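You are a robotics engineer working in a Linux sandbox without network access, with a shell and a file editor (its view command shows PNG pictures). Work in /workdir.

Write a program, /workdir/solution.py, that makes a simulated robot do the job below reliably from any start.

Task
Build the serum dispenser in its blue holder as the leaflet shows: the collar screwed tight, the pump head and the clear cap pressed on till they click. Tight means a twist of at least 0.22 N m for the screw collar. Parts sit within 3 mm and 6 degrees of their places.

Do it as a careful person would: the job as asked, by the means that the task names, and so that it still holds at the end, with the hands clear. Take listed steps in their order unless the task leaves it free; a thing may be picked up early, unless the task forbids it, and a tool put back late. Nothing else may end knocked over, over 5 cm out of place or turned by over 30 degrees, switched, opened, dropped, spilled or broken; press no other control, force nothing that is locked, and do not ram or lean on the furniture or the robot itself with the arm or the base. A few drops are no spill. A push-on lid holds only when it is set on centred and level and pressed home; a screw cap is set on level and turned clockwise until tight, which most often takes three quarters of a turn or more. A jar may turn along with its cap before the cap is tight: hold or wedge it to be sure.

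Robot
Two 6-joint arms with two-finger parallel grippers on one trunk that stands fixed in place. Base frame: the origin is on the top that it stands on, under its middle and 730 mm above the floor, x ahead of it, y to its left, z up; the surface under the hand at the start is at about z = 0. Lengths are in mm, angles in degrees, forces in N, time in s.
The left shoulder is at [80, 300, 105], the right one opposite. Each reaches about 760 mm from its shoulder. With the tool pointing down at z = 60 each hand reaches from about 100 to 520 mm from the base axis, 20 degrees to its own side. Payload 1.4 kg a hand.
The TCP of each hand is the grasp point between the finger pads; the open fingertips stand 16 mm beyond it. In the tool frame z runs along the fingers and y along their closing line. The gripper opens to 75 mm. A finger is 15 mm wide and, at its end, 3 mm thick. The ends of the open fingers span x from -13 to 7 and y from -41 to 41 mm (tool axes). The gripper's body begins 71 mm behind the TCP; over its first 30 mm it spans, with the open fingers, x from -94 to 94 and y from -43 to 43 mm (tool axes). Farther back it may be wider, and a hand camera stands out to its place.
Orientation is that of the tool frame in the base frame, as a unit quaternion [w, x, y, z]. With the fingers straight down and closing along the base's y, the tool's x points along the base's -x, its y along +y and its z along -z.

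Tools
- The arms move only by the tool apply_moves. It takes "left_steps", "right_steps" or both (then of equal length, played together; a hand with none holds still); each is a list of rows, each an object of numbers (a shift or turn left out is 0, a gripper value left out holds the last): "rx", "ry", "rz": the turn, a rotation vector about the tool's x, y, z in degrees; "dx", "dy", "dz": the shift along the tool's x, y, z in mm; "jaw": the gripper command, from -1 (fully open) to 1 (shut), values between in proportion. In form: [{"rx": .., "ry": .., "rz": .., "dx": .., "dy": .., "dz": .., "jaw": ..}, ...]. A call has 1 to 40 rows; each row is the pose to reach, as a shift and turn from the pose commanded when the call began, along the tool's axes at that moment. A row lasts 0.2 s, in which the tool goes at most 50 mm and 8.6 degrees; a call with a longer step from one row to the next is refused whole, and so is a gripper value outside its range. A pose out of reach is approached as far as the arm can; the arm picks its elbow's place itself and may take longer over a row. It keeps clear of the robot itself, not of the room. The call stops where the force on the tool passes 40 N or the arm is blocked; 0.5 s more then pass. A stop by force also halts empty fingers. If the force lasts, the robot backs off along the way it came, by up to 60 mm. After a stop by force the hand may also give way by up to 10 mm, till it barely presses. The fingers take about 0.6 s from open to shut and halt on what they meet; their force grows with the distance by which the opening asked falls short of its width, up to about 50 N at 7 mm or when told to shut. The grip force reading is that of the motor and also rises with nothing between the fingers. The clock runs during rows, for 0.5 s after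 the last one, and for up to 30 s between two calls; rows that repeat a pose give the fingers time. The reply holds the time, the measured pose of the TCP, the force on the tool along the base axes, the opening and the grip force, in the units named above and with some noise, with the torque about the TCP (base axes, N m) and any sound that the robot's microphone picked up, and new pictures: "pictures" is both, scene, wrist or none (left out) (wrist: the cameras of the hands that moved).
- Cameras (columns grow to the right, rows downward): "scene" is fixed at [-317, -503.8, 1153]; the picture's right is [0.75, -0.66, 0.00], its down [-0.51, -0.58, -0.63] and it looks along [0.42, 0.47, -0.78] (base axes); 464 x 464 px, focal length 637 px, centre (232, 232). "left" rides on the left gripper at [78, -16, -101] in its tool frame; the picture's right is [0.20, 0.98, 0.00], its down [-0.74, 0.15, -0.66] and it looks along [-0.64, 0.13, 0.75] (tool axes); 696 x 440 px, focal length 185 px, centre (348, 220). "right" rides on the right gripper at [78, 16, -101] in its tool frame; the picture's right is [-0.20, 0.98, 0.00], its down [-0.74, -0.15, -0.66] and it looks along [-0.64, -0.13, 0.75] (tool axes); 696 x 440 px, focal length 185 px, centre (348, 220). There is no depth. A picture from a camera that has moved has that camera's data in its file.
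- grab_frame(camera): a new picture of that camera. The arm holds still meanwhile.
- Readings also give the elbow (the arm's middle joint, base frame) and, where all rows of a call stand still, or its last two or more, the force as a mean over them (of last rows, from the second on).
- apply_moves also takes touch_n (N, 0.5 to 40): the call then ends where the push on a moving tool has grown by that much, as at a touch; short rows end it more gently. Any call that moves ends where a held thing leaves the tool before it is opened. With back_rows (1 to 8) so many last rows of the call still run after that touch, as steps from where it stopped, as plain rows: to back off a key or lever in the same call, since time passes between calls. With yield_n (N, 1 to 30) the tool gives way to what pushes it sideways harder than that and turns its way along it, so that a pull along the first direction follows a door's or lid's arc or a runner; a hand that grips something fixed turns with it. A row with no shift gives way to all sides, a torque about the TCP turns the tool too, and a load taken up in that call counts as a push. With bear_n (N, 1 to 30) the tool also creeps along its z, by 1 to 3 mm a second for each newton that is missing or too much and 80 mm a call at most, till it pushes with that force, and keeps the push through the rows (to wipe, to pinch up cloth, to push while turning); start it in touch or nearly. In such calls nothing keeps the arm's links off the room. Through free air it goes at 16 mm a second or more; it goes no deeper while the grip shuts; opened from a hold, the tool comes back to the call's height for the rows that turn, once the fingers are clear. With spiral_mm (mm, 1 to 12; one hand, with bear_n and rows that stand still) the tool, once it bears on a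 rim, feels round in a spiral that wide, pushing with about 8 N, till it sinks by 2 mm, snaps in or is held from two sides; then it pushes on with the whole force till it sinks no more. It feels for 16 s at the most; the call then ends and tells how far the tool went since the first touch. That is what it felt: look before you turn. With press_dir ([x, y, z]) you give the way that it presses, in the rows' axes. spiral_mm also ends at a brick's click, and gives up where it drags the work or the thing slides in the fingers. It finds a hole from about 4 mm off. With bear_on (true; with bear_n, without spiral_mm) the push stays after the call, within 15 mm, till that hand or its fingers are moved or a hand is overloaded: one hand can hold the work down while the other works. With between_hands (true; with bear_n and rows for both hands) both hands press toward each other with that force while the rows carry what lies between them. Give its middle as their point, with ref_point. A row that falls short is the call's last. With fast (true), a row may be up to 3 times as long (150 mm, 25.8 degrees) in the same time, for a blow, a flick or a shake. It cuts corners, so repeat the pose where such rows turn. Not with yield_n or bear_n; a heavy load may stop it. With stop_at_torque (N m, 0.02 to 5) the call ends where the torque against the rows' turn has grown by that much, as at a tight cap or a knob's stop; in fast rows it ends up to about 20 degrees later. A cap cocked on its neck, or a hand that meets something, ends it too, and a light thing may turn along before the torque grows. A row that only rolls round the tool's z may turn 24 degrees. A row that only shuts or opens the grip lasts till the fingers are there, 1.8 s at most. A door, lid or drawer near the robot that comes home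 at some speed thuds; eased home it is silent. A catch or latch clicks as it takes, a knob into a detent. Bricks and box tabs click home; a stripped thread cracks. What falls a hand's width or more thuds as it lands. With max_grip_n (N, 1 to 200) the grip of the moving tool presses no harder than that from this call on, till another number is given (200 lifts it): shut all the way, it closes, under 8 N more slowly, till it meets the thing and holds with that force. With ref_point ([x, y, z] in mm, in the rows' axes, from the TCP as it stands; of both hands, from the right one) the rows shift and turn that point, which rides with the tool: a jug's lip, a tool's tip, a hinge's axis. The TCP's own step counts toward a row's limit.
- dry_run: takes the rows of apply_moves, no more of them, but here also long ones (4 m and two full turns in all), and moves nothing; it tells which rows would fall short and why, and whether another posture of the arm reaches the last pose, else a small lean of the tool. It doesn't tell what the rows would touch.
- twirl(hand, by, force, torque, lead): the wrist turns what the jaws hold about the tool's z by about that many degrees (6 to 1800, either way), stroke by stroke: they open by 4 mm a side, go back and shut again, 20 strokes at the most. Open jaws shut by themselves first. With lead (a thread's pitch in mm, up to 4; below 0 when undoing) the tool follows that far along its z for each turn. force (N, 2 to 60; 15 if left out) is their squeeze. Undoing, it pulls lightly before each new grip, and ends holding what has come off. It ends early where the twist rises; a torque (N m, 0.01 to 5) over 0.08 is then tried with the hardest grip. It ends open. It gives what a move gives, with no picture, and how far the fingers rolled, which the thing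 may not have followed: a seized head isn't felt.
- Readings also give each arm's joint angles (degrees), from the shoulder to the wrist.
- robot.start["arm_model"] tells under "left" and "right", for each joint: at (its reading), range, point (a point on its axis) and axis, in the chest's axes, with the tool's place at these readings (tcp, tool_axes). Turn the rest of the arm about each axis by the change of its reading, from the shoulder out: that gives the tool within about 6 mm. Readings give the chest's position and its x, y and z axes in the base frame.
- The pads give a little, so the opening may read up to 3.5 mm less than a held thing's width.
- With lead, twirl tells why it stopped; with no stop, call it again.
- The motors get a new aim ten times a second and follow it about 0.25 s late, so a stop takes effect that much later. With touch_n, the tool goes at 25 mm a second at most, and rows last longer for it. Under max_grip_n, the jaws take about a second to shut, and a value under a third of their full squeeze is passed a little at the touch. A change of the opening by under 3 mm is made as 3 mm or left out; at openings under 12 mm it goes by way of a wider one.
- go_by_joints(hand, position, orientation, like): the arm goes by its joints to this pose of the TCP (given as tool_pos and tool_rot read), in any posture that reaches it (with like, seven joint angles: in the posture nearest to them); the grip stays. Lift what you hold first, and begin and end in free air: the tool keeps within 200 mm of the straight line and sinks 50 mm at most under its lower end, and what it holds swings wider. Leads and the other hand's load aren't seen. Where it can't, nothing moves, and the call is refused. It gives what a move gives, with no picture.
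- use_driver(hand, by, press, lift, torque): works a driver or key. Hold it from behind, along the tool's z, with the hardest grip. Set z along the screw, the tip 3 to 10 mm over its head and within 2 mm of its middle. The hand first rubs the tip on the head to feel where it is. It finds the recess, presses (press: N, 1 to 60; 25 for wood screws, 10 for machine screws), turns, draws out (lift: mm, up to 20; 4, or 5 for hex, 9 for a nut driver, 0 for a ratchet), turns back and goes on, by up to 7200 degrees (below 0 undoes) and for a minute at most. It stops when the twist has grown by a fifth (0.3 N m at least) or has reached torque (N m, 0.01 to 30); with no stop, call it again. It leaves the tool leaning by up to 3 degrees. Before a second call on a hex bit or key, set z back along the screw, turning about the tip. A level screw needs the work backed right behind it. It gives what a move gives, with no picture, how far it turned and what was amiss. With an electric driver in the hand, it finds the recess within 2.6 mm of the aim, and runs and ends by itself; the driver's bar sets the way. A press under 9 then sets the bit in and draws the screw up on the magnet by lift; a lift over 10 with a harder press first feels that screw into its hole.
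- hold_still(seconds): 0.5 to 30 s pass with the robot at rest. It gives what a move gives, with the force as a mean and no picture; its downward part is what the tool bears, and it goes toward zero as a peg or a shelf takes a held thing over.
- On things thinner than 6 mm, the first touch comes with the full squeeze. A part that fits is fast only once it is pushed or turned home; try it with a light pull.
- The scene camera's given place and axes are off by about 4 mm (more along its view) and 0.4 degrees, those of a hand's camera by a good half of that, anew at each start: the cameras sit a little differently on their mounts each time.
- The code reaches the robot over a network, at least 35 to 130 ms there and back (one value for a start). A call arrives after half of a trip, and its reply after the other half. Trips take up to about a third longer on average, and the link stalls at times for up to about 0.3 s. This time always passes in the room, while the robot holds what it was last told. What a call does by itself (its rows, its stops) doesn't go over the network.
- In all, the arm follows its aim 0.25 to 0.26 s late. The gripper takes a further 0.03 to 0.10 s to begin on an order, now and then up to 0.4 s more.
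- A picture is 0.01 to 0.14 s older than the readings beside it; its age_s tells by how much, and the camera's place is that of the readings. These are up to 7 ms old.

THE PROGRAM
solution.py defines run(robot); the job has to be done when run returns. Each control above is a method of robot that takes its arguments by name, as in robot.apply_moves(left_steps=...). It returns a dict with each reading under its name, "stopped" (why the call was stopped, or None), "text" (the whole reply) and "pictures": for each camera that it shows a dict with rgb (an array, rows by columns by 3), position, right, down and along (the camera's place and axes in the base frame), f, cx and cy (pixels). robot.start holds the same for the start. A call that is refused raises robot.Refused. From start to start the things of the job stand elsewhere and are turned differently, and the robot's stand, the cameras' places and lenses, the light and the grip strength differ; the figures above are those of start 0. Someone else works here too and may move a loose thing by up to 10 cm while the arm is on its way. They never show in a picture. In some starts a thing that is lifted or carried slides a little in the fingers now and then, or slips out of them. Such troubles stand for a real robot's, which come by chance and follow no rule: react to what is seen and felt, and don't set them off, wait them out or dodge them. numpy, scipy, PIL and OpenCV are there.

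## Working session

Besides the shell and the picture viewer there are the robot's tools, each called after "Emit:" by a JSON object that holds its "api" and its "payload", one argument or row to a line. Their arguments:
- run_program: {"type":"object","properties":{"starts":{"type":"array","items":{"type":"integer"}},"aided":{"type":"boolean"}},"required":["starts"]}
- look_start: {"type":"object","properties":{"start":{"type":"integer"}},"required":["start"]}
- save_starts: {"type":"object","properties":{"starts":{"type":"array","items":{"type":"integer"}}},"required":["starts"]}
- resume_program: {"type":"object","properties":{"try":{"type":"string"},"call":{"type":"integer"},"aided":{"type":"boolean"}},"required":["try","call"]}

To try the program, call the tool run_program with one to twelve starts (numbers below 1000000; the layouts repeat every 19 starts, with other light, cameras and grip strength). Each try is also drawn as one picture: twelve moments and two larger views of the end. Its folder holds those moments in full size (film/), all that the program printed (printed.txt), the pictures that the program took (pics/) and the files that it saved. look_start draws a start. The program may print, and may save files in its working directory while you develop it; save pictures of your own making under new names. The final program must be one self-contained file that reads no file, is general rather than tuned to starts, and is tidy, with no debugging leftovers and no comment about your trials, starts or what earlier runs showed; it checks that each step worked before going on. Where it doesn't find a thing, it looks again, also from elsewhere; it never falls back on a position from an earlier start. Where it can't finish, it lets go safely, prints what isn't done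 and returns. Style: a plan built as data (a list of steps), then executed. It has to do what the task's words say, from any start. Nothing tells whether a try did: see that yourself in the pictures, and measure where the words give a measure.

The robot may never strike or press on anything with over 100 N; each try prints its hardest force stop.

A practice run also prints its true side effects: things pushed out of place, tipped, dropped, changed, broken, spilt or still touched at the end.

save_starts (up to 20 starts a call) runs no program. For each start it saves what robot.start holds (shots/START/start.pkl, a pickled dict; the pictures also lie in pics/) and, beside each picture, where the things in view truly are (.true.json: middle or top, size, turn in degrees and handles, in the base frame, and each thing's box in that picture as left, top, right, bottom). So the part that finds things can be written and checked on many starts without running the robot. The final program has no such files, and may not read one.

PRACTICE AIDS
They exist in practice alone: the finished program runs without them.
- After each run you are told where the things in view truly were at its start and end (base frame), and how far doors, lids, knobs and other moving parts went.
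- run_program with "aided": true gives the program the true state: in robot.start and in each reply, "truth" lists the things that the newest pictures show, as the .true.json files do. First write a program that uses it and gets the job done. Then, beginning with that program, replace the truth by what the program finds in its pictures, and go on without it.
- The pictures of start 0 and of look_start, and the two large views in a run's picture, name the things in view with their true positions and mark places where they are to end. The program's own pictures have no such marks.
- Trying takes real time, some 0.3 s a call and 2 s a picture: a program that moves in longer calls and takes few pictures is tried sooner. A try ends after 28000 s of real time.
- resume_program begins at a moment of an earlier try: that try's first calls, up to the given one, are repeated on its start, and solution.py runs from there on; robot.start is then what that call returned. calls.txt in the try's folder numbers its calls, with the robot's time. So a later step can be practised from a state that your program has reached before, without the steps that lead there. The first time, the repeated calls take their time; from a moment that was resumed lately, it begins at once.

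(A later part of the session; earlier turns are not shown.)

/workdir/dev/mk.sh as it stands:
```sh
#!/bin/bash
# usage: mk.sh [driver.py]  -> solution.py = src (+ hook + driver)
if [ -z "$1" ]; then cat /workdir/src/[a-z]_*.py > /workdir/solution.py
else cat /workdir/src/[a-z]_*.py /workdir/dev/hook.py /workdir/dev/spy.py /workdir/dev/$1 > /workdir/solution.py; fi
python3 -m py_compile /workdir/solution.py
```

```bash
cd /workdir; cat src/f_plan.py src/g_parts.py src/z_main.py
```

```text
# ------------------------------------------------------------------ keeping clear

# The hand as balls (x, y, z, radius) in its tool frame; a finger's y counts from its inner face.
FINGER_BALLS = np.array([(2, 1.5, 12, 4), (2, 3, 4, 6), (-8, 3, 4, 6), (1, 5, -8, 7), (-10, 5, -8, 7), (-20, 5, -8, 6),
                         (0, 7, -22, 9), (-16, 7, -22, 9), (-32, 7, -22, 9),
                         (-4, 12, -40, 14), (-28, 12, -40, 14), (-52, 12, -40, 14),
                         (-10, 16, -66, 17), (-45, 16, -66, 17), (-80, 16, -66, 17)], float)
BODY_BALLS = np.r_[grid([-84, -58, -32, -8], [-25, 0, 25], [-74], [19]),
                   [(-50, 0, -115, 45), (-45, 0, -160, 42), (-45, 0, -205, 42), (20, 0, -125, 18), (52, 0, -122, 18)],
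                   [(-45 - 62 * np.cos(a), 62 * np.sin(a), -180, 36) for a in np.radians(range(-120, 121, 40))]]
PITCHES = np.arange(0, 41, 2.5)
CAMERA_BALL = np.array([7.0, 0, -4, 23])
SAFE_GAP = 18.0
TRAVEL_HEIGHT = 98.0    # above any loose part, wherever it may have been put


def hand_balls(arm, opening):
    fingers = [(FINGER_BALLS + [0, opening / 2, 0, 0]) * [1, side, 1, 1] for side in (-1, 1)]
    return np.concatenate([*fingers, BODY_BALLS, [CAMERA_BALL + np.r_[arm.mount[:3, 3], 0]]])


def part_balls(shape, grip):
    """A held part as balls in the tool frame."""
    points = carry(grip, shape.corners[::4])
    return np.c_[points, np.ones(len(points))]


def clearance(bench, poses, balls, ignore=()):
    """For each pose of the tool, the smallest gap between the balls and anything that stands on the table."""
    middles = carry(poses, balls[:, :3])
    gaps, nearest = bench.clutter.query(middles, eps=0.2)
    gaps = gaps - bench.clutter_girth[nearest]
    for thing in bench.things + bench.frame:
        if thing not in ignore:
            gaps = np.minimum(gaps, thing.distance(middles))
    gaps = np.minimum(gaps, np.where(balls[:, 2] < -50, middles[..., 2], np.inf))
    return (gaps - balls[:, 3]).min(-1)


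def crowding(gap):
    """The cost of passing that close to something."""
    return (np.maximum(SAFE_GAP - gap, 0) / 6) ** 2 + np.maximum(6 - gap, 0) ** 2


def strain(room):
    """The cost of working near the end of the arm's reach."""
    return np.where(room > 1, (np.maximum(12 - room, 0) / 5) ** 2, np.inf)


def repetition(arm, poses):
    """The cost of poses that are like one at which a grip has failed."""
    offsets = (twist_of(inv(missed) @ poses) / np.repeat([25, 40], 3) for missed in arm.missed)
    return sum(6 * np.exp(-(offset ** 2).sum(-1)) for offset in offsets)


def route(bench, arm, goal, ignore=()):
    """Poses to pass on the way to the goal: up and inward as far as is needed to keep clear."""
    start = arm.pose
    balls = hand_balls(arm, arm.width if arm.held else arm.opening)
    if arm.held:
        balls = np.r_[balls, part_balls(arm.held, arm.grip)]
    ends = clearance(bench, np.array([start, goal]), balls, ignore)
    best = (np.inf, [goal])
    floor = TRAVEL_HEIGHT + max((balls[:, 3] - balls[:, :3] @ pose[2, :3]).max() for pose in (start, goal))
    for height, radius in grid(floor + np.array([0, 30, 55, 80, -25, -50, -100]), [900, 420, 340, 260]):
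        stops = []
        for pose in (start, goal):
            reach = (pose[:3, 3] - arm.foot) * [1, 1, 0]
            lifted = shift(z=max(height - pose[2, 3], 0)) @ pose
            while arm.solve(lifted)[1] < 2 and lifted[2, 3] > pose[2, 3]:
                lifted = shift(z=-min(15, lifted[2, 3] - pose[2, 3])) @ lifted
            inward = -unit(reach) * max(np.linalg.norm(reach) - radius, 0)
            stops.append([lifted, shift(*inward[:2], max(height - pose[2, 3], 0)) @ pose])
        stops = [start, *stops[0], *stops[1][::-1], goal]
        stops = [b for a, b in zip(stops, stops[1:]) if not np.allclose(a, b, atol=0.01)]
        poses = np.concatenate([arm.path(b, 25, a) for a, b in zip([start] + stops, stops)] + [[goal]])
        run = np.cumsum(np.linalg.norm(np.diff(poses[:, :3, 3], axis=0, prepend=[start[:3, 3]]), axis=1))
        wanted = np.minimum(np.minimum(ends[0] + 0.15 * run, ends[1] + 0.15 * (run[-1] - run)), SAFE_GAP + 6)
        lack = max((wanted - clearance(bench, poses, balls, ignore)).max(), 0)
        beyond = (arm.solve(poses)[1] <= 0).sum()
        cost = lack ** 2 + run[-1] / 20 + 1e4 * beyond
        if cost < best[0]:
            best = (cost, stops)
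            if lack < 0.5 and not beyond:
                break
    return best[1]


def travel(bench, arm, goal, ignore=()):
    for stop in route(bench, arm, goal, ignore):
        arm.move(stop, 25 if arm.held else 35)


def hand_at(tips, yaw, pitch):
    """The hand's pose that has its fingertips round that point, their lowest corner level with it."""
    raised = tips + np.multiply.outer(5 * np.sin(np.radians(pitch)), UP)
    return hand_pose(raised, yaw, pitch) @ shift(*-FINGERTIP)


def best_yaws(bench, arm, opening, thing, heights, ignore):
    """For each pitch, the best yaw for the fingertips to pass these heights over a thing's foot, and its cost."""
    swing = bearing(thing.at - arm.foot)
    yaws = swing + np.arange(-90, 91, 10.0)
    if thing.shape.symmetry:
        yaws = swing + wrap(bearing(thing.pose[:3, 0]) - swing + np.arange(0, 360, thing.shape.symmetry))
    poses = shift(z=np.array(heights))[:, None, None] @ hand_at(thing.at, yaws, PITCHES[:, None])
    costs = strain(arm.solve(poses)[1].min(0)) + ((yaws - swing) / 50) ** 2 + repetition(arm, poses[-1])
    costs += crowding(clearance(bench, poses, hand_balls(arm, opening), ignore).min(0))
    return yaws[costs.argmin(1)], costs.min(1)


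def plan_hand(bench, places, opening, arms=None):
    """The arm, pitch and a yaw for each place that serve them all most easily; a place is (thing, heights, ignore)."""
    options = []
    for arm in arms or bench.workers:
        yaws, costs = zip(*(best_yaws(bench, arm, opening, *place) for place in places))
        costs = np.sum(costs, axis=0) + (PITCHES / 12) ** 2
        best = costs.argmin()
        options.append((costs[best], arm, PITCHES[best], *np.array(yaws)[:, best]))
    cost, *choice = min(options, key=itemgetter(0))
    if not np.isfinite(cost):
        raise Failed(f"the {places[0][0].shape.name} is out of reach")
    return choice


def plan_strokes(bench, tips, opening):
    """The arm, pitch and first yaw that allow the longest clockwise turn round the stack, and that turn."""
    options = []
    for arm in bench.workers:
        yaws = bearing(tips - arm.foot) + np.arange(96, -97, -8.0)
        for pitch in (0, 2.5, 5, 7.5, 10, 15, 20):
            poses = hand_at(tips, yaws, pitch)
            gaps = clearance(bench, poses, hand_balls(arm, opening), [bench.holder, *bench.stack])
            free = np.r_[False, (arm.solve(poses)[1] > 4) & (gaps > SAFE_GAP), False]
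            for first, end in np.flatnonzero(np.diff(free)).reshape(-1, 2):
                span = yaws[first] - yaws[end - 1]
                options.append((span - 4 * pitch, arm, pitch, yaws[first], span))
    if not options or max(option[0] for option in options) < 0:
        raise Failed("the hand has no room to turn round the stack")
    return max(options, key=itemgetter(0))[1:]


def swoop(poses):
    """For poses of the hand near the table, the poses that lead down to them from an easier pitch."""
    ahead = np.cross(poses[..., :3, 1], UP)
    pitch = np.degrees(np.arctan2((poses[..., :3, 2] * ahead).sum(-1), -poses[..., 2, 2]))
    return np.array([shift(z=rise) @ poses @ twist(np.multiply.outer((pitch - 10) * share, [0, 1, 0, 0, 0, 0]))
                     for rise, share in ((75, 0.5), (40, 0.15), (0, 0))])


def swoop_costs(bench, arm, poses, opening, ignore):
    """What it costs to swoop down to each pose; infinite where the arm can't."""
    steepness = -poses[..., 2, 2]
    costs, gaps, steep = np.full(steepness.shape, np.inf), np.zeros(steepness.shape), steepness > 0.35
    if steep.any():
        gaps[steep] = clearance(bench, swoop(poses[steep]), hand_balls(arm, opening), ignore).min(0)
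    free = gaps > 0
    if free.any():
        costs[free] = strain(arm.solve(swoop(poses[free]))[1].min(0)) + 1 / steepness[free]
        costs[free] += crowding(gaps[free]) + repetition(arm, poses[free])
    return costs


def side_holds(arm, thing, part):
    """The poses of the hand, in a lying part's frame, in which the fingers shut on a handle and nothing else."""
    found = []
    for handle in part.handles:
        pitches = np.array([-120, -105, -90, -75, 75, 90, 105, 120]) if found else np.arange(-120, 121, 6)
        overlap = min((thing.pose @ shift(z=handle))[2, 3] - 2, 10)
        holds = hand_pose(handle * UP, *grid([0, 180], pitches).T) @ shift(*(overlap * UP - FINGERTIP))
        balls = hand_balls(arm, thing.shape.width_at(handle) + 7.5)
        found.append(holds[(thing.shape.distance(carry(holds, balls[:, :3])) - balls[:, 3]).min(1) > 0])
    return np.concatenate(found)


def plan_set_down(bench, thing, holds, opening, arms):
    """The arm, the hold and the place on the table that bring a thing nearest to standing.

    Where no hold serves both its pose and an upright one, it is first laid where one does.
    """
    shape = thing.shape
    rights_itself = np.degrees(np.arctan(shape.solids[0][0].x / shape.height))
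    rests = np.array([shape.resting(tilt) for tilt in (0, rights_itself, *shape.tilts)])
    stands = upright(bench.bare_spots(thing)[:, None], np.arange(0, 360, 30.0)).reshape(-1, 4, 4)
    places = (stands @ rests[:, None]).reshape(-1, 4, 4)
    hands = np.r_[[thing.pose], places][:, None] @ holds
    costs = np.stack([swoop_costs(bench, arm, hands, opening, [thing]) for arm in arms], 1)
    to_grip, costs = costs[0] if thing in bench.things else 0, costs[1:]
    to_go = np.repeat([0, 5] + [500] * len(shape.tilts), len(stands))
    for _ in range(2):
        by_hold = (costs + to_go[:, None, None]).min(0, initial=np.inf)
        to_go = np.minimum(to_go, 15 + (costs + by_hold).min((1, 2)))
    yaws = np.stack([wrap(bearing(hands[..., :3, 1]) - 90 - bearing(hands[..., :3, 3] - arm.foot)) for arm in arms], 1)
    totals = to_grip + costs + to_go[:, None, None] + ((yaws[1:] - yaws[0]) / 80) ** 2
    if not np.isfinite(totals).any():
        raise Failed(f"there is no way to set the {shape.name} down")
    place, arm, hold = np.unravel_index(totals.argmin(), totals.shape)
    return arms[arm], holds[hold], places[place]


# ------------------------------------------------------------------ the parts

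@dataclass(frozen=True)
class Part:
    """How a part is held and how it goes in. Heights in the stack are those of its foot above the table."""
    shape: Shape
    tips: float             # how far above the part's foot the fingertips end
    handles: tuple          # how far from its foot it may be gripped when it has fallen over, best first
    squeeze: float
    meets_at: float         # where it first can touch the stack
    let_go_at: float        # the fingers carry it no deeper
    seat: float
    push: float             # the most force with which it is pushed in
    pressed: tuple = None   # a tight fit is pressed home with the fingertips: (height on the part, opening)
    clicks: bool = False
    shows: float = 0.4      # the least clarity of its outline on the stack
    deceives: float = 0.12  # by how much a wrong pose in the fingers may fit the picture better than the right one

    @property
    def opening(self):
        return self.shape.width_at(self.tips) + 17.5

    @property
    def caught_at(self):
        """The height under which the stack holds the part, so that it is let go rather than drawn out again."""
        return max((self.meets_at + self.let_go_at) / 2 + 3, self.meets_at - 8)

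    @property
    def above(self):
        """The height over the part's foot at which the fingertips are clear of it."""
        return self.shape.height + 12


PARTS = {part.shape: part for part in (
    Part(CASE, tips=48, handles=(61, 38, 14), squeeze=30, meets_at=38, let_go_at=10, seat=10, push=4),
    Part(CARTRIDGE, tips=70, handles=(70, 42, 14), squeeze=40, meets_at=92, let_go_at=26, seat=14, push=28,
         pressed=(88, 19), shows=0.5),
    Part(INSERT, tips=30, handles=(38, 6), squeeze=50, meets_at=102, let_go_at=88, seat=88, push=28,
         pressed=(25.3, 9), shows=0.37),
    Part(COLLAR, tips=7, handles=(16,), squeeze=30, meets_at=103.5, let_go_at=88, seat=88, push=11),
    Part(SPRING, tips=4, handles=(7,), squeeze=25, meets_at=133.5, let_go_at=114, seat=114, push=4,
         shows=0.16),
    Part(HEAD, tips=8, handles=(16,), squeeze=50, meets_at=133.5, let_go_at=119.5, seat=119.5, push=28,
         pressed=(25, 9), clicks=True),
    Part(CAP, tips=16, handles=(28,), squeeze=35, meets_at=116, let_go_at=107, seat=107, push=28,
         pressed=(42, 24), clicks=True, shows=0.32, deceives=0.35))}


# ------------------------------------------------------------------ the plan

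PLAN = (
    ("find the holder and the parts", Builder.survey),
    ("stand the case in the holder", Builder.fit_part, CASE),
    ("push the cartridge into the case", Builder.fit_part, CARTRIDGE),
    ("press the pump insert into the cartridge", Builder.fit_part, INSERT),
    ("set the collar on the case's neck", Builder.fit_part, COLLAR),
    ("screw the collar tight", Builder.screw_tight, COLLAR),
    ("set the spring over the pump's stem", Builder.fit_part, SPRING),
    ("press the pump head on till it clicks", Builder.fit_part, HEAD),
    ("press the cap on till it clicks", Builder.fit_part, CAP),
    ("take the hands clear", Builder.park),
)


def run(robot):
    builder = Builder(robot)
    for number, (words, skill, *arguments) in enumerate(PLAN):
        try:
            skill(builder, *arguments)
        except (Failed, robot.Refused) as trouble:
            builder.withdraw()
            print(f"Stopped: {trouble}. Not done: {'; '.join(step[0] for step in PLAN[number:])}.")
            return
        print(f"Done: {words}.")
```

```bash
cd /workdir; cat src/h_skills.py
```

```text
# ------------------------------------------------------------------ the work

ATTEMPTS = 8
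ENOUGH_POINTS = 30          # of a held part's outline, for its fit to be trusted
LOOK_HEIGHT = 62.0          # of the fingertips at the first look at a part
PADS = shift(2, 0, 8)       # in the tool frame
PAD_GIVE = 0.7              # by which the gripper reads less than a held part's width
SURELY_HOME = 2.2           # a part that is seen so near its seat needs no further press
HEIGHT_ERROR = 4.5          # the most by which a height is seen wrongly
THREAD_PITCH = 3.0
TIGHT_SEAT = 82.0           # the collar's height when it is screwed down
TWIST_PER_DEGREE = 0.155    # N m for each degree that the hand trails its aim about the upright
TIGHT_TWIST = 0.5           # beyond the twist of the free run


def glance(view, thing, others, span):
    """A thing that rests near its known place, as the picture shows it; None if it is not there."""
    others = [other for other in others if other is not thing]
    guess = search([view], thing, span, 1.5, others, np.arange(-9, 10, 3) if thing.symmetry else (0,))[1]
    found, seen = fit_on_table([view], guess, others, 2)
    tone = tone_scores([view], thing.shape, found.pose[None])[0]
    return found if seen.count > 12 and seen.match + max(tone, 0) > 0.35 else None


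class Builder:
    """The skills that build the dispenser."""

    def __init__(self, robot):
        self.bench = Bench(robot)
        self.arm = self.bench.arms[0]
        self.axis = None        # the foot of the stack's axis, as the working arm last saw it
        self.yaw = None         # of the hand over the stack
        self.first_grip = None  # the held part in the tool frame, as it was gripped or has slid since

    # ---- seeing

    def in_hand(self, view):
        return [Thing(self.arm.held, view.tool @ self.arm.grip)] if self.arm.held else []

    def see_gripped(self, thing):
        """Measures the grip on a part that still rests on the table, drawn to the middle between the fingers."""
        arm, view = self.arm, self.bench.look(self.arm)
        height = (inv(thing.pose) @ view.tool @ PADS)[2, 3]

        def aside(pose):
            return (inv(view.tool) @ pose @ shift(z=height))[1, 3]

        thing = thing.moved(shift(*view.tool[:2, 1] * (arm.middle - aside(thing.pose))))
        found, seen = fit_on_table([view], thing, self.bench.things, 2)
        if seen.count >= ENOUGH_POINTS:
            thing, arm.middle = found, aside(found.pose)
        arm.held, arm.held_width = thing.shape, arm.width
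        arm.grip = self.first_grip = inv(view.tool) @ thing.pose

    def see_held(self, view):
        """Measures how the held part sits in the fingers, and whether it has slid down or swung in them."""
        arm, part, others = self.arm, PARTS[self.arm.held], self.bench.things

        def fitted(drop, swing, spread):
            pads = shift(z=-drop) @ view.tool @ PADS @ twist([0, swing, 0, 0, 0, 0])
            thing = Thing(part.shape, pads @ inv(PADS) @ self.first_grip)
            seen = fit([view], [thing], pads, spread, others)
            thing = thing.moved(seen.motion)
            score = seen.match + clarity([view], thing, others) - (drop + abs(swing)) / 200
            return score if seen.count >= ENOUGH_POINTS else 0, inv(view.tool) @ thing.pose

        score, grip = fitted(0, 0, [0.3, 0.7, 1, 0.7, 0.3, 1.5])
        if not score:
            return
        slides = grid(np.arange(0, part.shape.height - part.tips, 3), [-8, -4, 0, 4, 8])
        slid_score, slid = max((fitted(*slide, [0.3, 1.5, 1, 1, 0.3, 1.5]) for slide in slides), key=itemgetter(0))
        if slid_score > score + part.deceives:
            grip = self.first_grip = slid
        arm.grip = grip

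    def see_stack(self, view):
        """Measures where the holder is for this arm, and where the stack stands in it."""
        bench, held = self.bench, self.in_hand(view)
        drift = fit([view], [bench.holder], bench.holder.pose, [0.15, 0.15, 0.3, 1, 1, 0.7], bench.stack + held).motion
        stack = [thing.moved(drift) for thing in bench.stack]
        if stack:
            seen = fit([view], stack, stack[0].pose, [0, 0, 2, 1, 1, 0], [bench.holder.moved(drift)] + held)
            for thing in bench.stack:
                thing.pose = inv(drift) @ seen.motion @ drift @ thing.pose
        base = (bench.stack or [bench.holder])[0]
        self.axis = drift @ upright(base.at * [1, 1, 0], bearing(base.pose[:3, 0]))
        return drift

    def measure(self, part, heights):
        """The height, near one of those given, at which a part sits on the stack; None if it is not seen there.

        Where the first look fails, the hand turns and looks again from another side.
        """
        arm = self.arm
        spread = [0.3, 0.3, 0, 0.25, 0.25, 2] if self.bench.stack else [0, 0, 3, 1.5, 1.5, 1]
        for again in (False, True):
            if again:
                self.turn_aside()
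            view = self.bench.look(arm)
            drift = self.see_stack(view)
            others = [thing.moved(drift) for thing in self.bench.things]
            guesses = [Thing(part.shape, self.axis @ shift(z=height)) for height in heights]
            fitted = [guess.moved(fit([view], [guess], guess.pose, spread, others).motion) for guess in guesses]
            scores = [clarity([view], thing, others) for thing in fitted]
            if max(scores) > part.shows:
                return (inv(self.axis) @ fitted[np.argmax(scores)].pose)[2, 3]
        return None

    def hunt(self, shape):
        """Looks for a loose part, standing or lying: round the hand first, then all over the table."""
        bench, best, found = self.bench, LEAST_SCORE, None
        tours = [(self.arm, self.arm.pose[:3, 3] * [1, 1, 0], 160, 1.5)]
        tours += [(arm, bench.holder.at, 420, 1.0) for arm in bench.workers]
        for arm, middle, radius, odds in tours:
            self.use(arm)
            views, reach = [], middle - arm.foot
            for pose in viewpoints(arm, arm.foot + unit(reach) * np.clip(np.linalg.norm(reach), 280, 380)):
                if clearance(bench, pose, hand_balls(arm, arm.opening)) > SAFE_GAP:
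                    travel(bench, arm, pose)
                    views.append(bench.look(arm))
            score, thing = find(views, shape, [0, *shape.tilts], bench.free_spots(middle, radius), bench.things)
            if odds * score > best:
                best, found = odds * score, thing
            if best > SURE_SCORE:
                break
        if not found:
            raise Failed(f"the {shape.name} was not found")
        bench.loose[shape] = found

    # ---- moving

    def use(self, arm):
        """Parks the arm that worked last if it is the other one's turn."""
        if arm is not self.arm:
            self.park()
            self.arm = arm

    def park(self):
        poses = (ring_pose(self.arm, swing * self.arm.outward) for swing in (25, -25, -50))
        goal = next(pose for pose in poses if np.linalg.norm((pose[:3, 3] - self.bench.holder.at)[:2]) > 150)
        travel(self.bench, self.arm, goal)

    def turn_aside(self):
        """Turns the empty hand about the upright, to the side where it has more room."""
        arm = self.arm
        poses = upright(arm.pose[:3, 3] + 5 * UP, np.array([-40.0, 40.0])) @ shift(*-arm.pose[:3, 3]) @ arm.pose
        gaps = clearance(self.bench, poses, hand_balls(arm, arm.opening), self.bench.stack)
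        costs = strain(arm.solve(poses)[1]) + crowding(gaps)
        if costs.min() < 5:
            arm.move(poses[costs.argmin()])

    def let_go(self, opening, rise):
        """Takes the push off, opens the fingers and draws the hand straight up."""
        arm = self.arm
        arm.held = None
        arm.relax()
        arm.set_jaw(opening)
        arm.move(shift(z=rise) @ arm.pose, 10)

    def carrying(self, foot, yaw):
        """The pose of the hand, at about that yaw, that stands the held part on that foot."""
        arm = self.arm
        spin = yaw + 90 - bearing((foot @ inv(arm.grip))[:3, 1])
        if arm.held.symmetry:
            spin -= wrap(spin, arm.held.symmetry)
        return foot @ upright(np.zeros(3), spin) @ inv(arm.grip)

    def over_stack(self, height):
        return self.carrying(self.axis @ shift(z=height), self.yaw)

    @property
    def foot_height(self):
        return (inv(self.axis) @ self.arm.pose @ self.arm.grip)[2, 3]

    @property
    def stack_top(self):
        return max(thing.at[2] + thing.shape.height for thing in [self.bench.holder, *self.bench.stack])

    def on_stack(self, shape, height):
        base = (self.bench.stack or [self.bench.holder])[0]
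        return Thing(shape, shift(z=height - base.at[2]) @ base.pose)

    # ---- taking from the table

    def take(self, part, stations):
        """Follows a loose part by eye through three poses of the hand, grips it and lifts it back to the first."""
        bench, arm, thing = self.bench, self.arm, self.bench.loose[part.shape]
        arm.opening = part.opening
        travel(bench, arm, stations[0])
        far, near, hold = inv(thing.pose) @ stations
        try:
            for station, rise, span, speed in ((far, 0, 12, 12), (near, 0, 6, 12), (hold, 5, 3, 8)):
                arm.move(shift(z=rise) @ thing.pose @ station, speed)
                seen = glance(bench.look(arm), thing, bench.things, span)
                if seen is None:
                    raise Failed(f"the {part.shape.name} was not where it had been")
                thing.pose = seen.pose
            arm.settle(shift(z=3) @ thing.pose @ hold)
            arm.nudge((thing.pose @ hold)[:3, 3] - arm.pose[:3, 3])
            arm.expect_at(thing.pose @ hold, 6)
            arm.set_jaw(0, part.squeeze, 7)
            if abs(arm.width + PAD_GIVE - part.shape.width_at((hold @ shift(*FINGERTIP))[2, 3])) > 3:
                raise Failed(f"the {part.shape.name} was not gripped")
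        except Failed:
            arm.missed.append(thing.pose @ hold)
            arm.set_jaw(part.opening)
            arm.move(thing.pose @ far, 12)
            raise
        finally:
            del bench.loose[part.shape]
        self.see_gripped(thing)
        arm.move(thing.pose @ far, 10)
        self.see_held(bench.look(arm))

    def set_down(self, part, place):
        """Carries the held part to a place on the table, feels it touch and lets go."""
        arm = self.arm
        goal = place @ inv(arm.grip)
        far, near, _ = swoop(goal)
        travel(self.bench, arm, far)
        arm.move(near, 8)
        arm.move(shift(z=14) @ goal, 8)
        arm.settle(shift(z=12) @ goal, 1.5)
        arm.feed(55, 3)
        left = Thing(part.shape, place)
        if not left.lies:
            left.pose = upright(left.at * [1, 1, 0], bearing(place[:3, 1]))
        self.bench.loose[part.shape] = left
        self.let_go(part.opening, 15)
        arm.move(far, 12)

    def stand_up(self, part):
        """Grips a part that has fallen over and sets it on its foot, or lays it where that can be done."""
        bench, thing = self.bench, self.bench.loose[part.shape]
        arm, hold, place = plan_set_down(bench, thing, side_holds(self.arm, thing, part), part.opening, bench.workers)
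        self.use(arm)
        self.take(part, swoop(thing.pose @ hold))
        self.set_down(part, place)

    def free_hand(self):
        """Sets down whatever the hand still holds."""
        arm = self.arm
        if arm.held:
            part, thing = PARTS[arm.held], Thing(arm.held, arm.pose @ arm.grip)
            self.set_down(part, plan_set_down(self.bench, thing, inv([arm.grip]), part.opening, [arm])[2])

    def pick(self, part):
        """Finds a part, stands it up if it lies, and grips it so that it can go on the stack."""
        bench, shape = self.bench, part.shape
        if shape not in bench.loose:
            self.hunt(shape)
        for _ in range(3):
            if bench.loose[shape].lies:
                self.stand_up(part)
        thing = bench.loose[shape]
        if thing.lies:
            raise Failed(f"the {shape.name} could not be stood up")
        heights = np.array([max(LOOK_HEIGHT, part.above + 20), part.above - 4, part.tips])
        at_stack = [part.let_go_at + part.tips, part.let_go_at + part.above,
                    max(self.stack_top, part.meets_at) + 12 + part.tips]
        places = [(thing, heights, [thing]), (self.on_stack(shape, 0), at_stack, [thing, bench.holder, *bench.stack])]
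        arm, pitch, yaw, self.yaw = plan_hand(bench, places, part.opening)
        self.use(arm)
        self.take(part, shift(z=heights) @ hand_at(thing.at, yaw, pitch))

    # ---- putting on the stack

    def line_up(self, height, within):
        """Brings the held part to that height over the stack's axis by eye."""
        arm = self.arm
        arm.move(self.over_stack(height), 8)
        arm.nudge(np.zeros(3))
        for gain in (1, 1, 0.8, 0.7, 0.6, 0.6, 0.5, 0.5, 0):
            view = self.bench.look(arm)
            self.see_held(view)
            self.see_stack(view)
            goal = self.over_stack(height)
            miss = carry(self.axis, height * UP[None])[0] - (view.tool @ arm.grip)[:3, 3]
            if np.linalg.norm(turn_of(goal[:3, :3] @ arm.pose[:3, :3].T)) > 1.5:
                arm.move(goal, 8)
                arm.nudge(np.zeros(3))
            elif gain and np.linalg.norm(miss * [1, 1, 0.15]) > within * (2 - gain):
                arm.nudge(gain * miss)
            else:
                break

    def push_in(self, part, feel):
        """Pushes the lined-up part in, if need be feeling for the way; tells whether it went in."""
        arm = self.arm
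        clicks, depth = arm.clicks, part.let_go_at - (3 if part.let_go_at == part.seat else 0)
        if not feel:
            arm.feed(self.foot_height - depth, part.push)
        if arm.clicks == clicks and self.foot_height > part.let_go_at + 3 and (feel or not part.pressed):
            arm.relax()
            arm.feel_round(min(part.push, 10), 3)
            if arm.clicks == clicks:
                arm.feed(self.foot_height - depth, part.push)
        return arm.clicks > clicks or self.foot_height < part.caught_at

    def put(self, part):
        """Carries the held part to the stack and leaves it there; gives the greatest height at which it may sit."""
        arm = self.arm
        self.axis = self.on_stack(part.shape, 0).pose
        clear = max(self.stack_top, part.meets_at) + 6
        travel(self.bench, arm, self.over_stack(clear + 6))
        try:
            for feel in (False, True, True):
                if clear > part.meets_at + 6:
                    self.line_up(clear, 1.2)
                self.line_up(part.meets_at + 6, 0.45)
                if self.push_in(part, feel):
                    break
                arm.relax()
                arm.move(self.over_stack(clear), 8)
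            else:
                raise Failed(f"the {part.shape.name} did not go in")
            height = self.foot_height
        except Slipped:
            height = part.meets_at
        self.let_go(part.opening, part.above - part.tips + 3)
        return height

    def press(self, part, height):
        """Presses a part on the stack home with the fingertips."""
        bench, (spot, opening) = self.bench, part.pressed
        thing = self.on_stack(part.shape, 0)
        start = height + part.above
        arm, pitch, yaw = plan_hand(bench, [(thing, [start, part.seat + spot], [bench.holder, *bench.stack])],
                                    opening, [self.arm])
        arm.move(shift(z=max(start - (arm.pose @ shift(*FINGERTIP))[2, 3], 0)) @ arm.pose, 10)
        arm.opening = opening
        goal = hand_at(self.axis[:3, 3] + (start - 6) * UP, yaw, pitch)
        arm.move(goal, 10)
        arm.settle(goal)
        arm.feed(start - 6 - part.seat - spot + 3, 30)
        arm.relax()
        arm.move(shift(z=4) @ goal, 10)
        arm.set_jaw(part.opening)

    def seat(self, part, left_at, clicks):
        """Checks that a part sits in its place on the stack, and presses it home if it does not yet."""
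        highest = max(left_at, part.seat) + 7 if part.pressed else part.seat + 1
        for presses_left in (2, 1, 0) if part.pressed else (0,):
            height = self.measure(part, np.arange(part.seat, highest, 3))
            clicked = part.clicks and self.arm.clicks > clicks
            if clicked and (height is None or not presses_left):
                return
            if height is None:
                raise Failed(f"the {part.shape.name} is not seen on the stack")
            off = abs(height - part.seat)
            if not presses_left and off > HEIGHT_ERROR:
                raise Failed(f"the {part.shape.name} does not go home")
            if not presses_left or (off < SURELY_HOME and (clicked or not part.clicks)):
                return
            self.press(part, height)

    def fit_part(self, shape):
        """Fetches a part, puts it in its place on the stack and checks that it sits there."""
        part = PARTS[shape]
        for _ in range(ATTEMPTS):
            try:
                self.free_hand()
                self.pick(part)
                clicks = self.arm.clicks
                self.seat(part, self.put(part), clicks)
            except Failed as trouble:
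                print(f"Trying again: {trouble}.")
            else:
                self.bench.stack.append(self.on_stack(shape, part.seat))
                return
        raise Failed(f"the {shape.name} could not be put in")

    # ---- screwing

    def twist_on(self, hold, angle, rows):
        """Turns the gripped collar clockwise to that angle from the pose hold; gives the twist that it takes."""
        arm, middle = self.arm, self.axis[:3, 3]
        goal = upright(middle, -angle) @ shift(*-middle) @ hold
        arm.lean(shift(z=arm.pose[2, 3] - goal[2, 3]) @ goal, 4, rows)
        return TWIST_PER_DEGREE * turn_of(arm.pose[:3, :3] @ goal[:3, :3].T)[2]

    def screw_tight(self, shape):
        """Screws the collar down stroke by stroke, then tightens it in small steps to a measured twist."""
        bench, part = self.bench, PARTS[shape]
        height = bench.stack.pop().at[2]
        arm, pitch, yaw, span = plan_strokes(bench, self.axis[:3, 3] + (height + part.tips) * UP, part.opening)
        bench.stack.append(self.on_stack(shape, height))
        self.use(arm)
        arm.opening = part.opening
        travel(bench, arm, hand_at(self.axis[:3, 3] + (height + part.above + 14) * UP, yaw, pitch), bench.stack)
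        bench.stack.pop()
        free_run, twist, turned, down = [0.14], 0.0, 0.0, False
        while twist < np.median(free_run) + TIGHT_TWIST:
            if turned > 1500:
                raise Failed(f"the {shape.name} does not get tight")
            goal = hand_at(self.axis[:3, 3] + (height + part.tips) * UP, yaw, pitch)
            arm.move(goal, 10)
            arm.settle(goal, 1.2)
            arm.set_jaw(0, 50 if down else part.squeeze, 7)
            hold, angle = arm.pose, 0.0
            while angle < span and twist < np.median(free_run) + TIGHT_TWIST:
                angle = min(angle + (2 if down else 16), span)
                twist = self.twist_on(hold, angle, 1)
                if not down and twist > np.median(free_run) + 0.12:
                    down = True
                    arm.set_jaw(0, 50, 3)
                elif not down:
                    free_run.append(twist)
            turned += angle
            height = max(height - THREAD_PITCH * angle / 360, TIGHT_SEAT)
            if angle < span or twist >= np.median(free_run) + TIGHT_TWIST:
                self.twist_on(hold, angle - twist / TWIST_PER_DEGREE - 4, 2)
            arm.relax()
            arm.set_jaw(part.opening)
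        arm.move(shift(z=part.above - part.tips + 14) @ arm.pose, 10)
        height = self.measure(part, (TIGHT_SEAT, TIGHT_SEAT + 3, part.seat))
        bench.stack.append(self.on_stack(shape, TIGHT_SEAT))
        if height is None or height > TIGHT_SEAT + HEIGHT_ERROR:
            raise Failed(f"the {shape.name} is not screwed down")

    def survey(self):
        self.bench.survey((CASE, CARTRIDGE, COLLAR, HEAD, CAP, INSERT, SPRING))

    def withdraw(self):
        """Leaves nothing in the fingers and takes the hand away, as far as that can be done."""
        with suppress(Failed):
            self.free_hand()
        with suppress(Failed):
            if not self.arm.held and self.bench.clutter:
                self.let_go(min(self.arm.width + 18, JAW_SPAN), 10)
                self.park()
```

```bash
cd /workdir; cat dev/hook.py dev/spy.py dev/w4.py
```

```text
import pickle,glob,json,copy,time as _time
class Log:
    def __init__(s,robot,base=0):
        s._r=robot; s.start=robot.start; s.Refused=robot.Refused; s.log=[('start',{},robot.start)]; s.base=base
    def __getattr__(s,n):
        f=getattr(s._r,n)
        def g(**kw):
            r=f(**kw); s.log.append((n,kw,r)); return r
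        return g
    @property
    def n(s): return s.base+len(s.log)-1
    def save(s): pickle.dump(s.log,open('log.pkl','wb'))
np.set_printoptions(precision=2,suppress=True,linewidth=170)
_CL=('Bench','Arm','View','Thing','Sighting','Part','Builder','Fit')
class _P(pickle.Pickler):
    def persistent_id(s,o):
        if type(o).__name__ in ('Log','Tape','Fake'): return ('robot',)
        if isinstance(o,Shape): return ('shape',o.name)
        if isinstance(o,type) and o.__name__ in _CL: return ('cls',o.__name__)
        if isinstance(o,np.ndarray) and o.shape[:2] in((440,696),(464,464)) and id(o) not in s.keep: return ('none',)
class _U(pickle.Unpickler):
    def find_class(s,m,n):
        return globals()[n] if n in _CL else super().find_class(m,n)
    def persistent_load(s,p):
        if p[0]=='none': return None
        if p[0]=='cls': return globals()[p[1]]
        return s.robot if p[0]=='robot' else next(v for v in globals().values() if isinstance(v,Shape) and v.name==p[1])
def dump(b,name):
    with open(name,'wb') as f:
        p=_P(f); p.keep={id(v.rgb) for v in getattr(b,'bench',b).views if name.startswith('ck1_')}; p.dump(b)
def undump(name,robot):
    u=_U(open(name,'rb')); u.robot=robot; b=u.load()
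    for a in getattr(b,'bench',b).arms: a.__dict__.setdefault('missed',[])
    bb=getattr(b,'bench',b); bb.frame=[Thing(TRUNK, np.eye(4))] + [Thing(SHOULDER, shift(*arm.foot)) for arm in bb.arms]
    for v in getattr(b,'bench',b).views: v.__dict__.pop('tones',None); v.__dict__.pop('hidden',None)
    return b
class Tape:
    """plays logged replies back"""
    def __init__(s,L): s.L=L; s.k=0; s.start=L[0][2]
    def __getattr__(s,n):
        def g(**kw):
            s.k+=1; assert s.L[s.k][0]==n,(s.k,n,s.L[s.k][0]); return s.L[s.k][2]
        return g
def draw(v,things,c=None,half=None,size=300,others=(),text=''):
    C=things[0].middle if c is None else np.asarray(c,float); half=half or max(things[0].shape.height*.7,things[0].shape.radius*1.2)+6
    a=C-v.eye; D=np.linalg.norm(a); a=a/D; r=unit(np.cross(a,UP)); d=np.cross(a,r); g=(np.arange(size)-size/2+.5)/(size/2)*half
    im=sample(np.ascontiguousarray(v.rgb[:,:,::-1]),v.pixels(C+g[None,:,None]*r+g[:,None,None]*d),cv2.INTER_CUBIC).copy()
    for t,col in zip(things,[(0,255,0),(0,255,255),(255,255,0),(255,0,255)]*3):
        P=v.trace(t,list(things)+list(others))[0]-v.eye; uv=np.c_[P@r,P@d]/(P@a)[:,None]*D/half*size/2+size/2-.5
        for u in uv: cv2.circle(im,(int(u[0]*16),int(u[1]*16)),13,col,-1,cv2.LINE_AA,4)
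    cv2.putText(im,text,(3,14),0,.45,(0,0,0),3); cv2.putText(im,text,(3,14),0,.45,(0,255,255),1)
    return im
def sheet(ims,n,name):
    ims=ims+[ims[0]*0]*(-len(ims)%n); cv2.imwrite(name,np.vstack([np.hstack(ims[i:i+n]) for i in range(0,len(ims),n)]))

# ---- dev logging
import builtins,traceback
LAST=[None]; IM=[]; LINES=[]; R=[None]
def say(*a): LINES.append(f'{R[0].n:4d} '+' '.join(str(x) for x in a))
def print(*a): say('##',*a); builtins.print(R[0].n,*a)
def r1(x): return np.round(np.asarray(x,float),1)
def spy(owner,name,after):
    f=getattr(owner,name) if owner else globals()[name]
    def g(*a,**k):
        pre=after(None,True,*a,**k)
        try: r=f(*a,**k)
        except Failed as e: say(name,'FAILED',e); raise
        after(r,pre,*a,**k); return r
    if owner: setattr(owner,name,g)
    else: globals()[name]=g
FITS=[]
_fit=fit
def fit(*a,**k):
    r=_fit(*a,**k); FITS.append(r); del FITS[:-80]; return r
def fs(f): return f'm{f.match:.2f}/{f.count}'
def _glance(r,pre,view,thing,others,span):
    if pre is True: return 0
    say('glance',thing.shape.name,None if r is None else r1((r.at-thing.at)[:2]),fs(FITS[-1]),'tone %.2f'%tone_scores([view],thing.shape,(r or thing).pose[None])[0],'tip z %.1f'%(view.tool@shift(*FINGERTIP))[2,3],'w',view.width)
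    if r is None or view.width<PARTS[thing.shape].opening-13: IM.append(draw(view,[r or thing],half=50 if r else 110,size=220,text=f'{R[0].n} glance'))
spy(None,'glance',_glance)
def _gr(r,pre,b,thing):
    h=PARTS[thing.shape].tips
    if pre is True: return thing.pose
    v=LAST[0]; thing=b.in_hand(v)[0]; say('gripped',r1((thing.pose-pre)[:2,3]),fs(FITS[-1]),'in tool',r1((b.arm.grip@shift(z=h))[:3,3]),'w',b.arm.width,b.arm.reply[b.arm.side+'_grasp_force'])
    IM.append(draw(v,[thing],half=50,size=220,text=f'{R[0].n} gripped'))
spy(Builder,'see_gripped',_gr)
TRUTH={}; SEEN=['square outer case','serum cartridge','pump insert','return spring','screw collar','pump head','clear cap']
_grab=Bench.look
def look(b,arm):
    v=LAST[0]=_grab(b,arm)
    for t in R[0].log[-1][2].get('truth') or []:
        now=np.r_[t['centre'],t['tilt']]; was=TRUTH.get(t['name']); TRUTH[t['name']]=now
        if was is not None and np.abs(now-was).max()>1.5:
            say('      TRUE',t['name'],now,'(was',was,')' if not arm.held else ') est %s'%r1(Thing(arm.held,v.tool@arm.grip).middle))
    return v
Bench.look=look
def _held(r,pre,b,view):
    if pre is True: FITS.clear(); return b.first_grip
    c=shift(2,0,8); say('  held',r1(twist_of(inv(c)@b.arm.grip@inv(pre)@c)),fs(FITS[0]),'max %.2f'%max(f.match for f in FITS),'SLID' if b.first_grip is not pre else '','w',b.arm.width)
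spy(Builder,'see_held',_held)
def _stack(r,pre,b,view):
    if pre is True: return 0
    n=2 if b.bench.stack else 1; H=b.bench.holder.pose
    say('  stack drift',r1((r@H)[:3,3]-H[:3,3]),'case',r1(twist_of(inv(H)@b.bench.stack[0].pose)[2:5]) if n==2 else '',*[fs(f) for f in FITS[-n:]],'| foot',r1((inv(b.axis)@view.tool@b.arm.grip)[:3,3]) if b.arm.held else '','tilt %.1f'%tilt_of(view.tool@b.arm.grip) if b.arm.held else '')
spy(Builder,'see_stack',_stack)
def _line(r,pre,b,h,w):
    if pre is True: return 0
    v=LAST[0]; t=b.in_hand(v)
    if w<1: IM.append(draw(v,t+[b.bench.holder]+b.bench.stack,c=t[0].at,half=55,size=220,text=f'{R[0].n} lined'))
spy(Builder,'line_up',_line)
CL=[]; _cl=clarity
def clarity(*a): CL.append(_cl(*a)); return CL[-1]
def _meas(r,pre,b,part,hs):
    if pre is True: CL.clear(); return 0
    shape=part.shape; say('measure',shape.name,None if r is None else round(r,1),np.round(CL,2))
    t=Thing(shape,b.axis@shift(z=hs[0] if r is None else r)); IM.append(draw(LAST[0],[t,b.bench.holder]+b.bench.stack,c=t.at+UP*shape.height*.7,half=55,size=220,text=f'{R[0].n} sits'))
spy(Builder,'measure',_meas)
TR=[]
_lean=Arm.lean
def lean(arm,goal,push=0.0,rows=1):
    r=_lean(arm,goal,push,rows); P=arm.pose@(arm.grip if arm.held else shift(*FINGERTIP))
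    TR.append(f"{P[2,3]:.1f}@{push:.0f}/{arm.reply[arm.side+'_contact_force'][2]:.0f}"+(' '+arm.reply['heard'] if 'heard' in arm.reply else '')+(' STOP '+r if r else '')); return r
Arm.lean=lean
def _feed(r,pre,arm,*a,**k):
    if pre is True: TR.clear(); return arm.pose
    say('feed',r1(a),' '.join(TR),'| side',r1((arm.pose-pre)[:2,3]),'w',arm.width)
spy(Arm,'feed',_feed)
def _feel(r,pre,arm,*a):
    if pre is True: return arm.pose
    say('spiral',r1((arm.pose-pre)[:3,3]),arm.reply['stopped'],arm.reply.get('heard',''))
spy(Arm,'feel_round',_feel)
def _settle(r,pre,arm,goal,*a):
    if pre is True: return (R[0].n,goal[:3,3]-arm.pose[:3,3])
    say('  settle',r1(pre[1]),'->',r1(goal[:3,3]-arm.pose[:3,3]),R[0].n-pre[0])
spy(Arm,'settle',_settle)
def _plan(r,pre,*a,**k):
    if pre is True: return 0
    say('plan',r[0].side,r1(r[1:]))
spy(None,'plan_hand',_plan); spy(None,'plan_strokes',_plan)
def _tw(r,pre,b,hold,angle,rows):
    if pre is True: return 0
    s=f"{angle:.0f}:{r:.2f}/{b.arm.reply[b.arm.side+'_ft_torque'][2]:.2f}"+(' '+b.arm.reply['heard'] if 'heard' in b.arm.reply else '')
    if LINES and 'twist' in LINES[-1]: LINES[-1]+=' '+s
    else: say('twist z %.1f w %.1f'%((b.arm.pose@shift(*FINGERTIP))[2,3],b.arm.width),s)
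spy(Builder,'twist_on',_tw)
_cand=candidates
def candidates(views,shape,tilt,*a):
    F=list(_cand(views,shape,tilt,*a)); say('  cand',shape.name,tilt,len(views),*['%.2f%s'%(s,t.spot[:2].round()) for s,t in F]); return F
def pitch_of(P): return np.degrees(np.arctan2(P[:3,2]@np.cross(P[:3,1],UP),-P[2,2]))
def desc(arm,P): r=P[:3,3]-arm.foot; return 'r %.0f yaw %.0f pitch %.0f z %.0f'%(np.hypot(*r[:2]),wrap(bearing(P[:3,1])-90-bearing(r)),pitch_of(P),P[2,3])
def _psd(r,pre,bench,t,*a):
    if pre is True: return 0
    say('plan set down',r[0].side,desc(r[0],t.pose@r[1]),'->',desc(r[0],r[2]@r[1]),'tilt %.0f'%tilt_of(r[2]),r1(r[2][:2,3]))
spy(None,'plan_set_down',_psd)
def _hunt(r,pre,b,shape):
    if pre is True: return 0
    t=b.bench.loose[shape]; say('hunt',shape.name,r1(t.middle),'tilt %.0f dir %.0f'%(tilt_of(t.pose),bearing(t.pose[:3,2])))
    IM.append(draw(LAST[0],[t],half=80,size=220,text=f'{R[0].n} hunt'))
spy(Builder,'hunt',_hunt)
_take=Arm.take
def take(arm,reply):
    if R[0] and reply.get('heard') and reply is not getattr(arm,'reply',None): say('HEARD',reply['heard'])
    return _take(arm,reply)
Arm.take=take
def play_plan(robot,ck=None,n=0,first=0,last=99,extra=None):
    R[0]=robot=Log(robot,n)
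    if ck:
        b=undump(ck,robot)
        for a in b.bench.arms: a.take(robot.start)
    else: b=Builder(robot)
    t0=_time.time()
    try:
        for number,(words,skill,*args) in list(enumerate(PLAN))[first:last]:
            say('=====',number,words)
            getattr(b,skill.__name__)(*args)
            say('time',round(_time.time()-t0),'robot',b.arm.reply['t'])
            keep=b.bench.sightings; b.bench.sightings=[]; dump(b,f'ck{number+1}_{robot.n}.pkl'); b.bench.sightings=keep
        if extra: extra(b)
        builtins.print('ALL DONE',robot.n,round(_time.time()-t0))
    except Failed as e: print('STOPPED',words,e); b.withdraw()
    except Exception: say(traceback.format_exc()); builtins.print(traceback.format_exc()[-600:])
    finally:
        robot.save(); open('spy.txt','w').write('\n'.join(LINES)+'\n')
        if IM: sheet(IM,7,'spy.png')
# practice of the recovery: a part is let fall once just after it is lifted
DROPPED=set(); RNG=np.random.default_rng()
_put=Builder.put
def put(b,part):
    if part.shape in WHICH and part.shape not in DROPPED:
        DROPPED.add(part.shape); arm=b.arm; h=RNG.uniform(8,45)
        arm.move(shift(z=h-(arm.pose@arm.grip)[2,3])@arm.pose,12); say('DROP',part.shape.name,round(h))
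        arm.opening=part.opening-12; arm.held=None
        o=arm.solve(shift(*RNG.normal(0,8,2),20)@arm.pose,arm.q)[0]
        arm.play(arm.order+(o-arm.order)*np.array([0,.3,.7,1,1])[:,None])
        raise Slipped('test drop')
    return _put(b,part)
Builder.put=put
WHICH=(CASE,CARTRIDGE,INSERT)
def run(robot): play_plan(robot,last=4)
```

```bash
cd /workdir; ls runs | tail -60 | tr '\n' ' '; echo; awk 'length>120' src/*.py | wc -l; python3 - <<'E'
import re
s=open('src/z_main.py').read()
s=s.replace("except (Failed, robot.Refused) as trouble:","except Exception as trouble:")
open('src/z_main.py','w').write(s)
E
cp -r src dev/src_bak5; dev/mk.sh w.py; tail -3 solution.py; df -h /workdir | tail -1; du -sh runs
```

```text
028_start0 029_start1 029_start11 029_start2 029_start4 029_start5 029_start7 030_start10 030_start12 030_start13 030_start14 030_start15 030_start16 030_start17 030_start18 030_start3 030_start6 030_start8 030_start9 031_start11 031_start12 031_start15 031_start19 031_start20 031_start21 031_start22 031_start23 031_start24 031_start4 031_start5 031_start6 032_start6 033_start6 034_start15 035_start5 036_start0 036_start1 036_start10 036_start11 036_start13 036_start14 036_start18 036_start2 036_start3 036_start7 036_start8 036_start9 037_start1 038_start0 038_start1 038_start10 038_start11 038_start13 038_start14 038_start18 038_start2 038_start3 038_start7 038_start8 038_start9 
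0
        robot.save(); open('spy.txt','w').write('\n'.join(LINES)+'\n')
        if IM: sheet(IM,7,'spy.png')
def run(robot): play_plan(robot)
/dev/vda        252G   12G   70G  15% /
9.5G	runs
```

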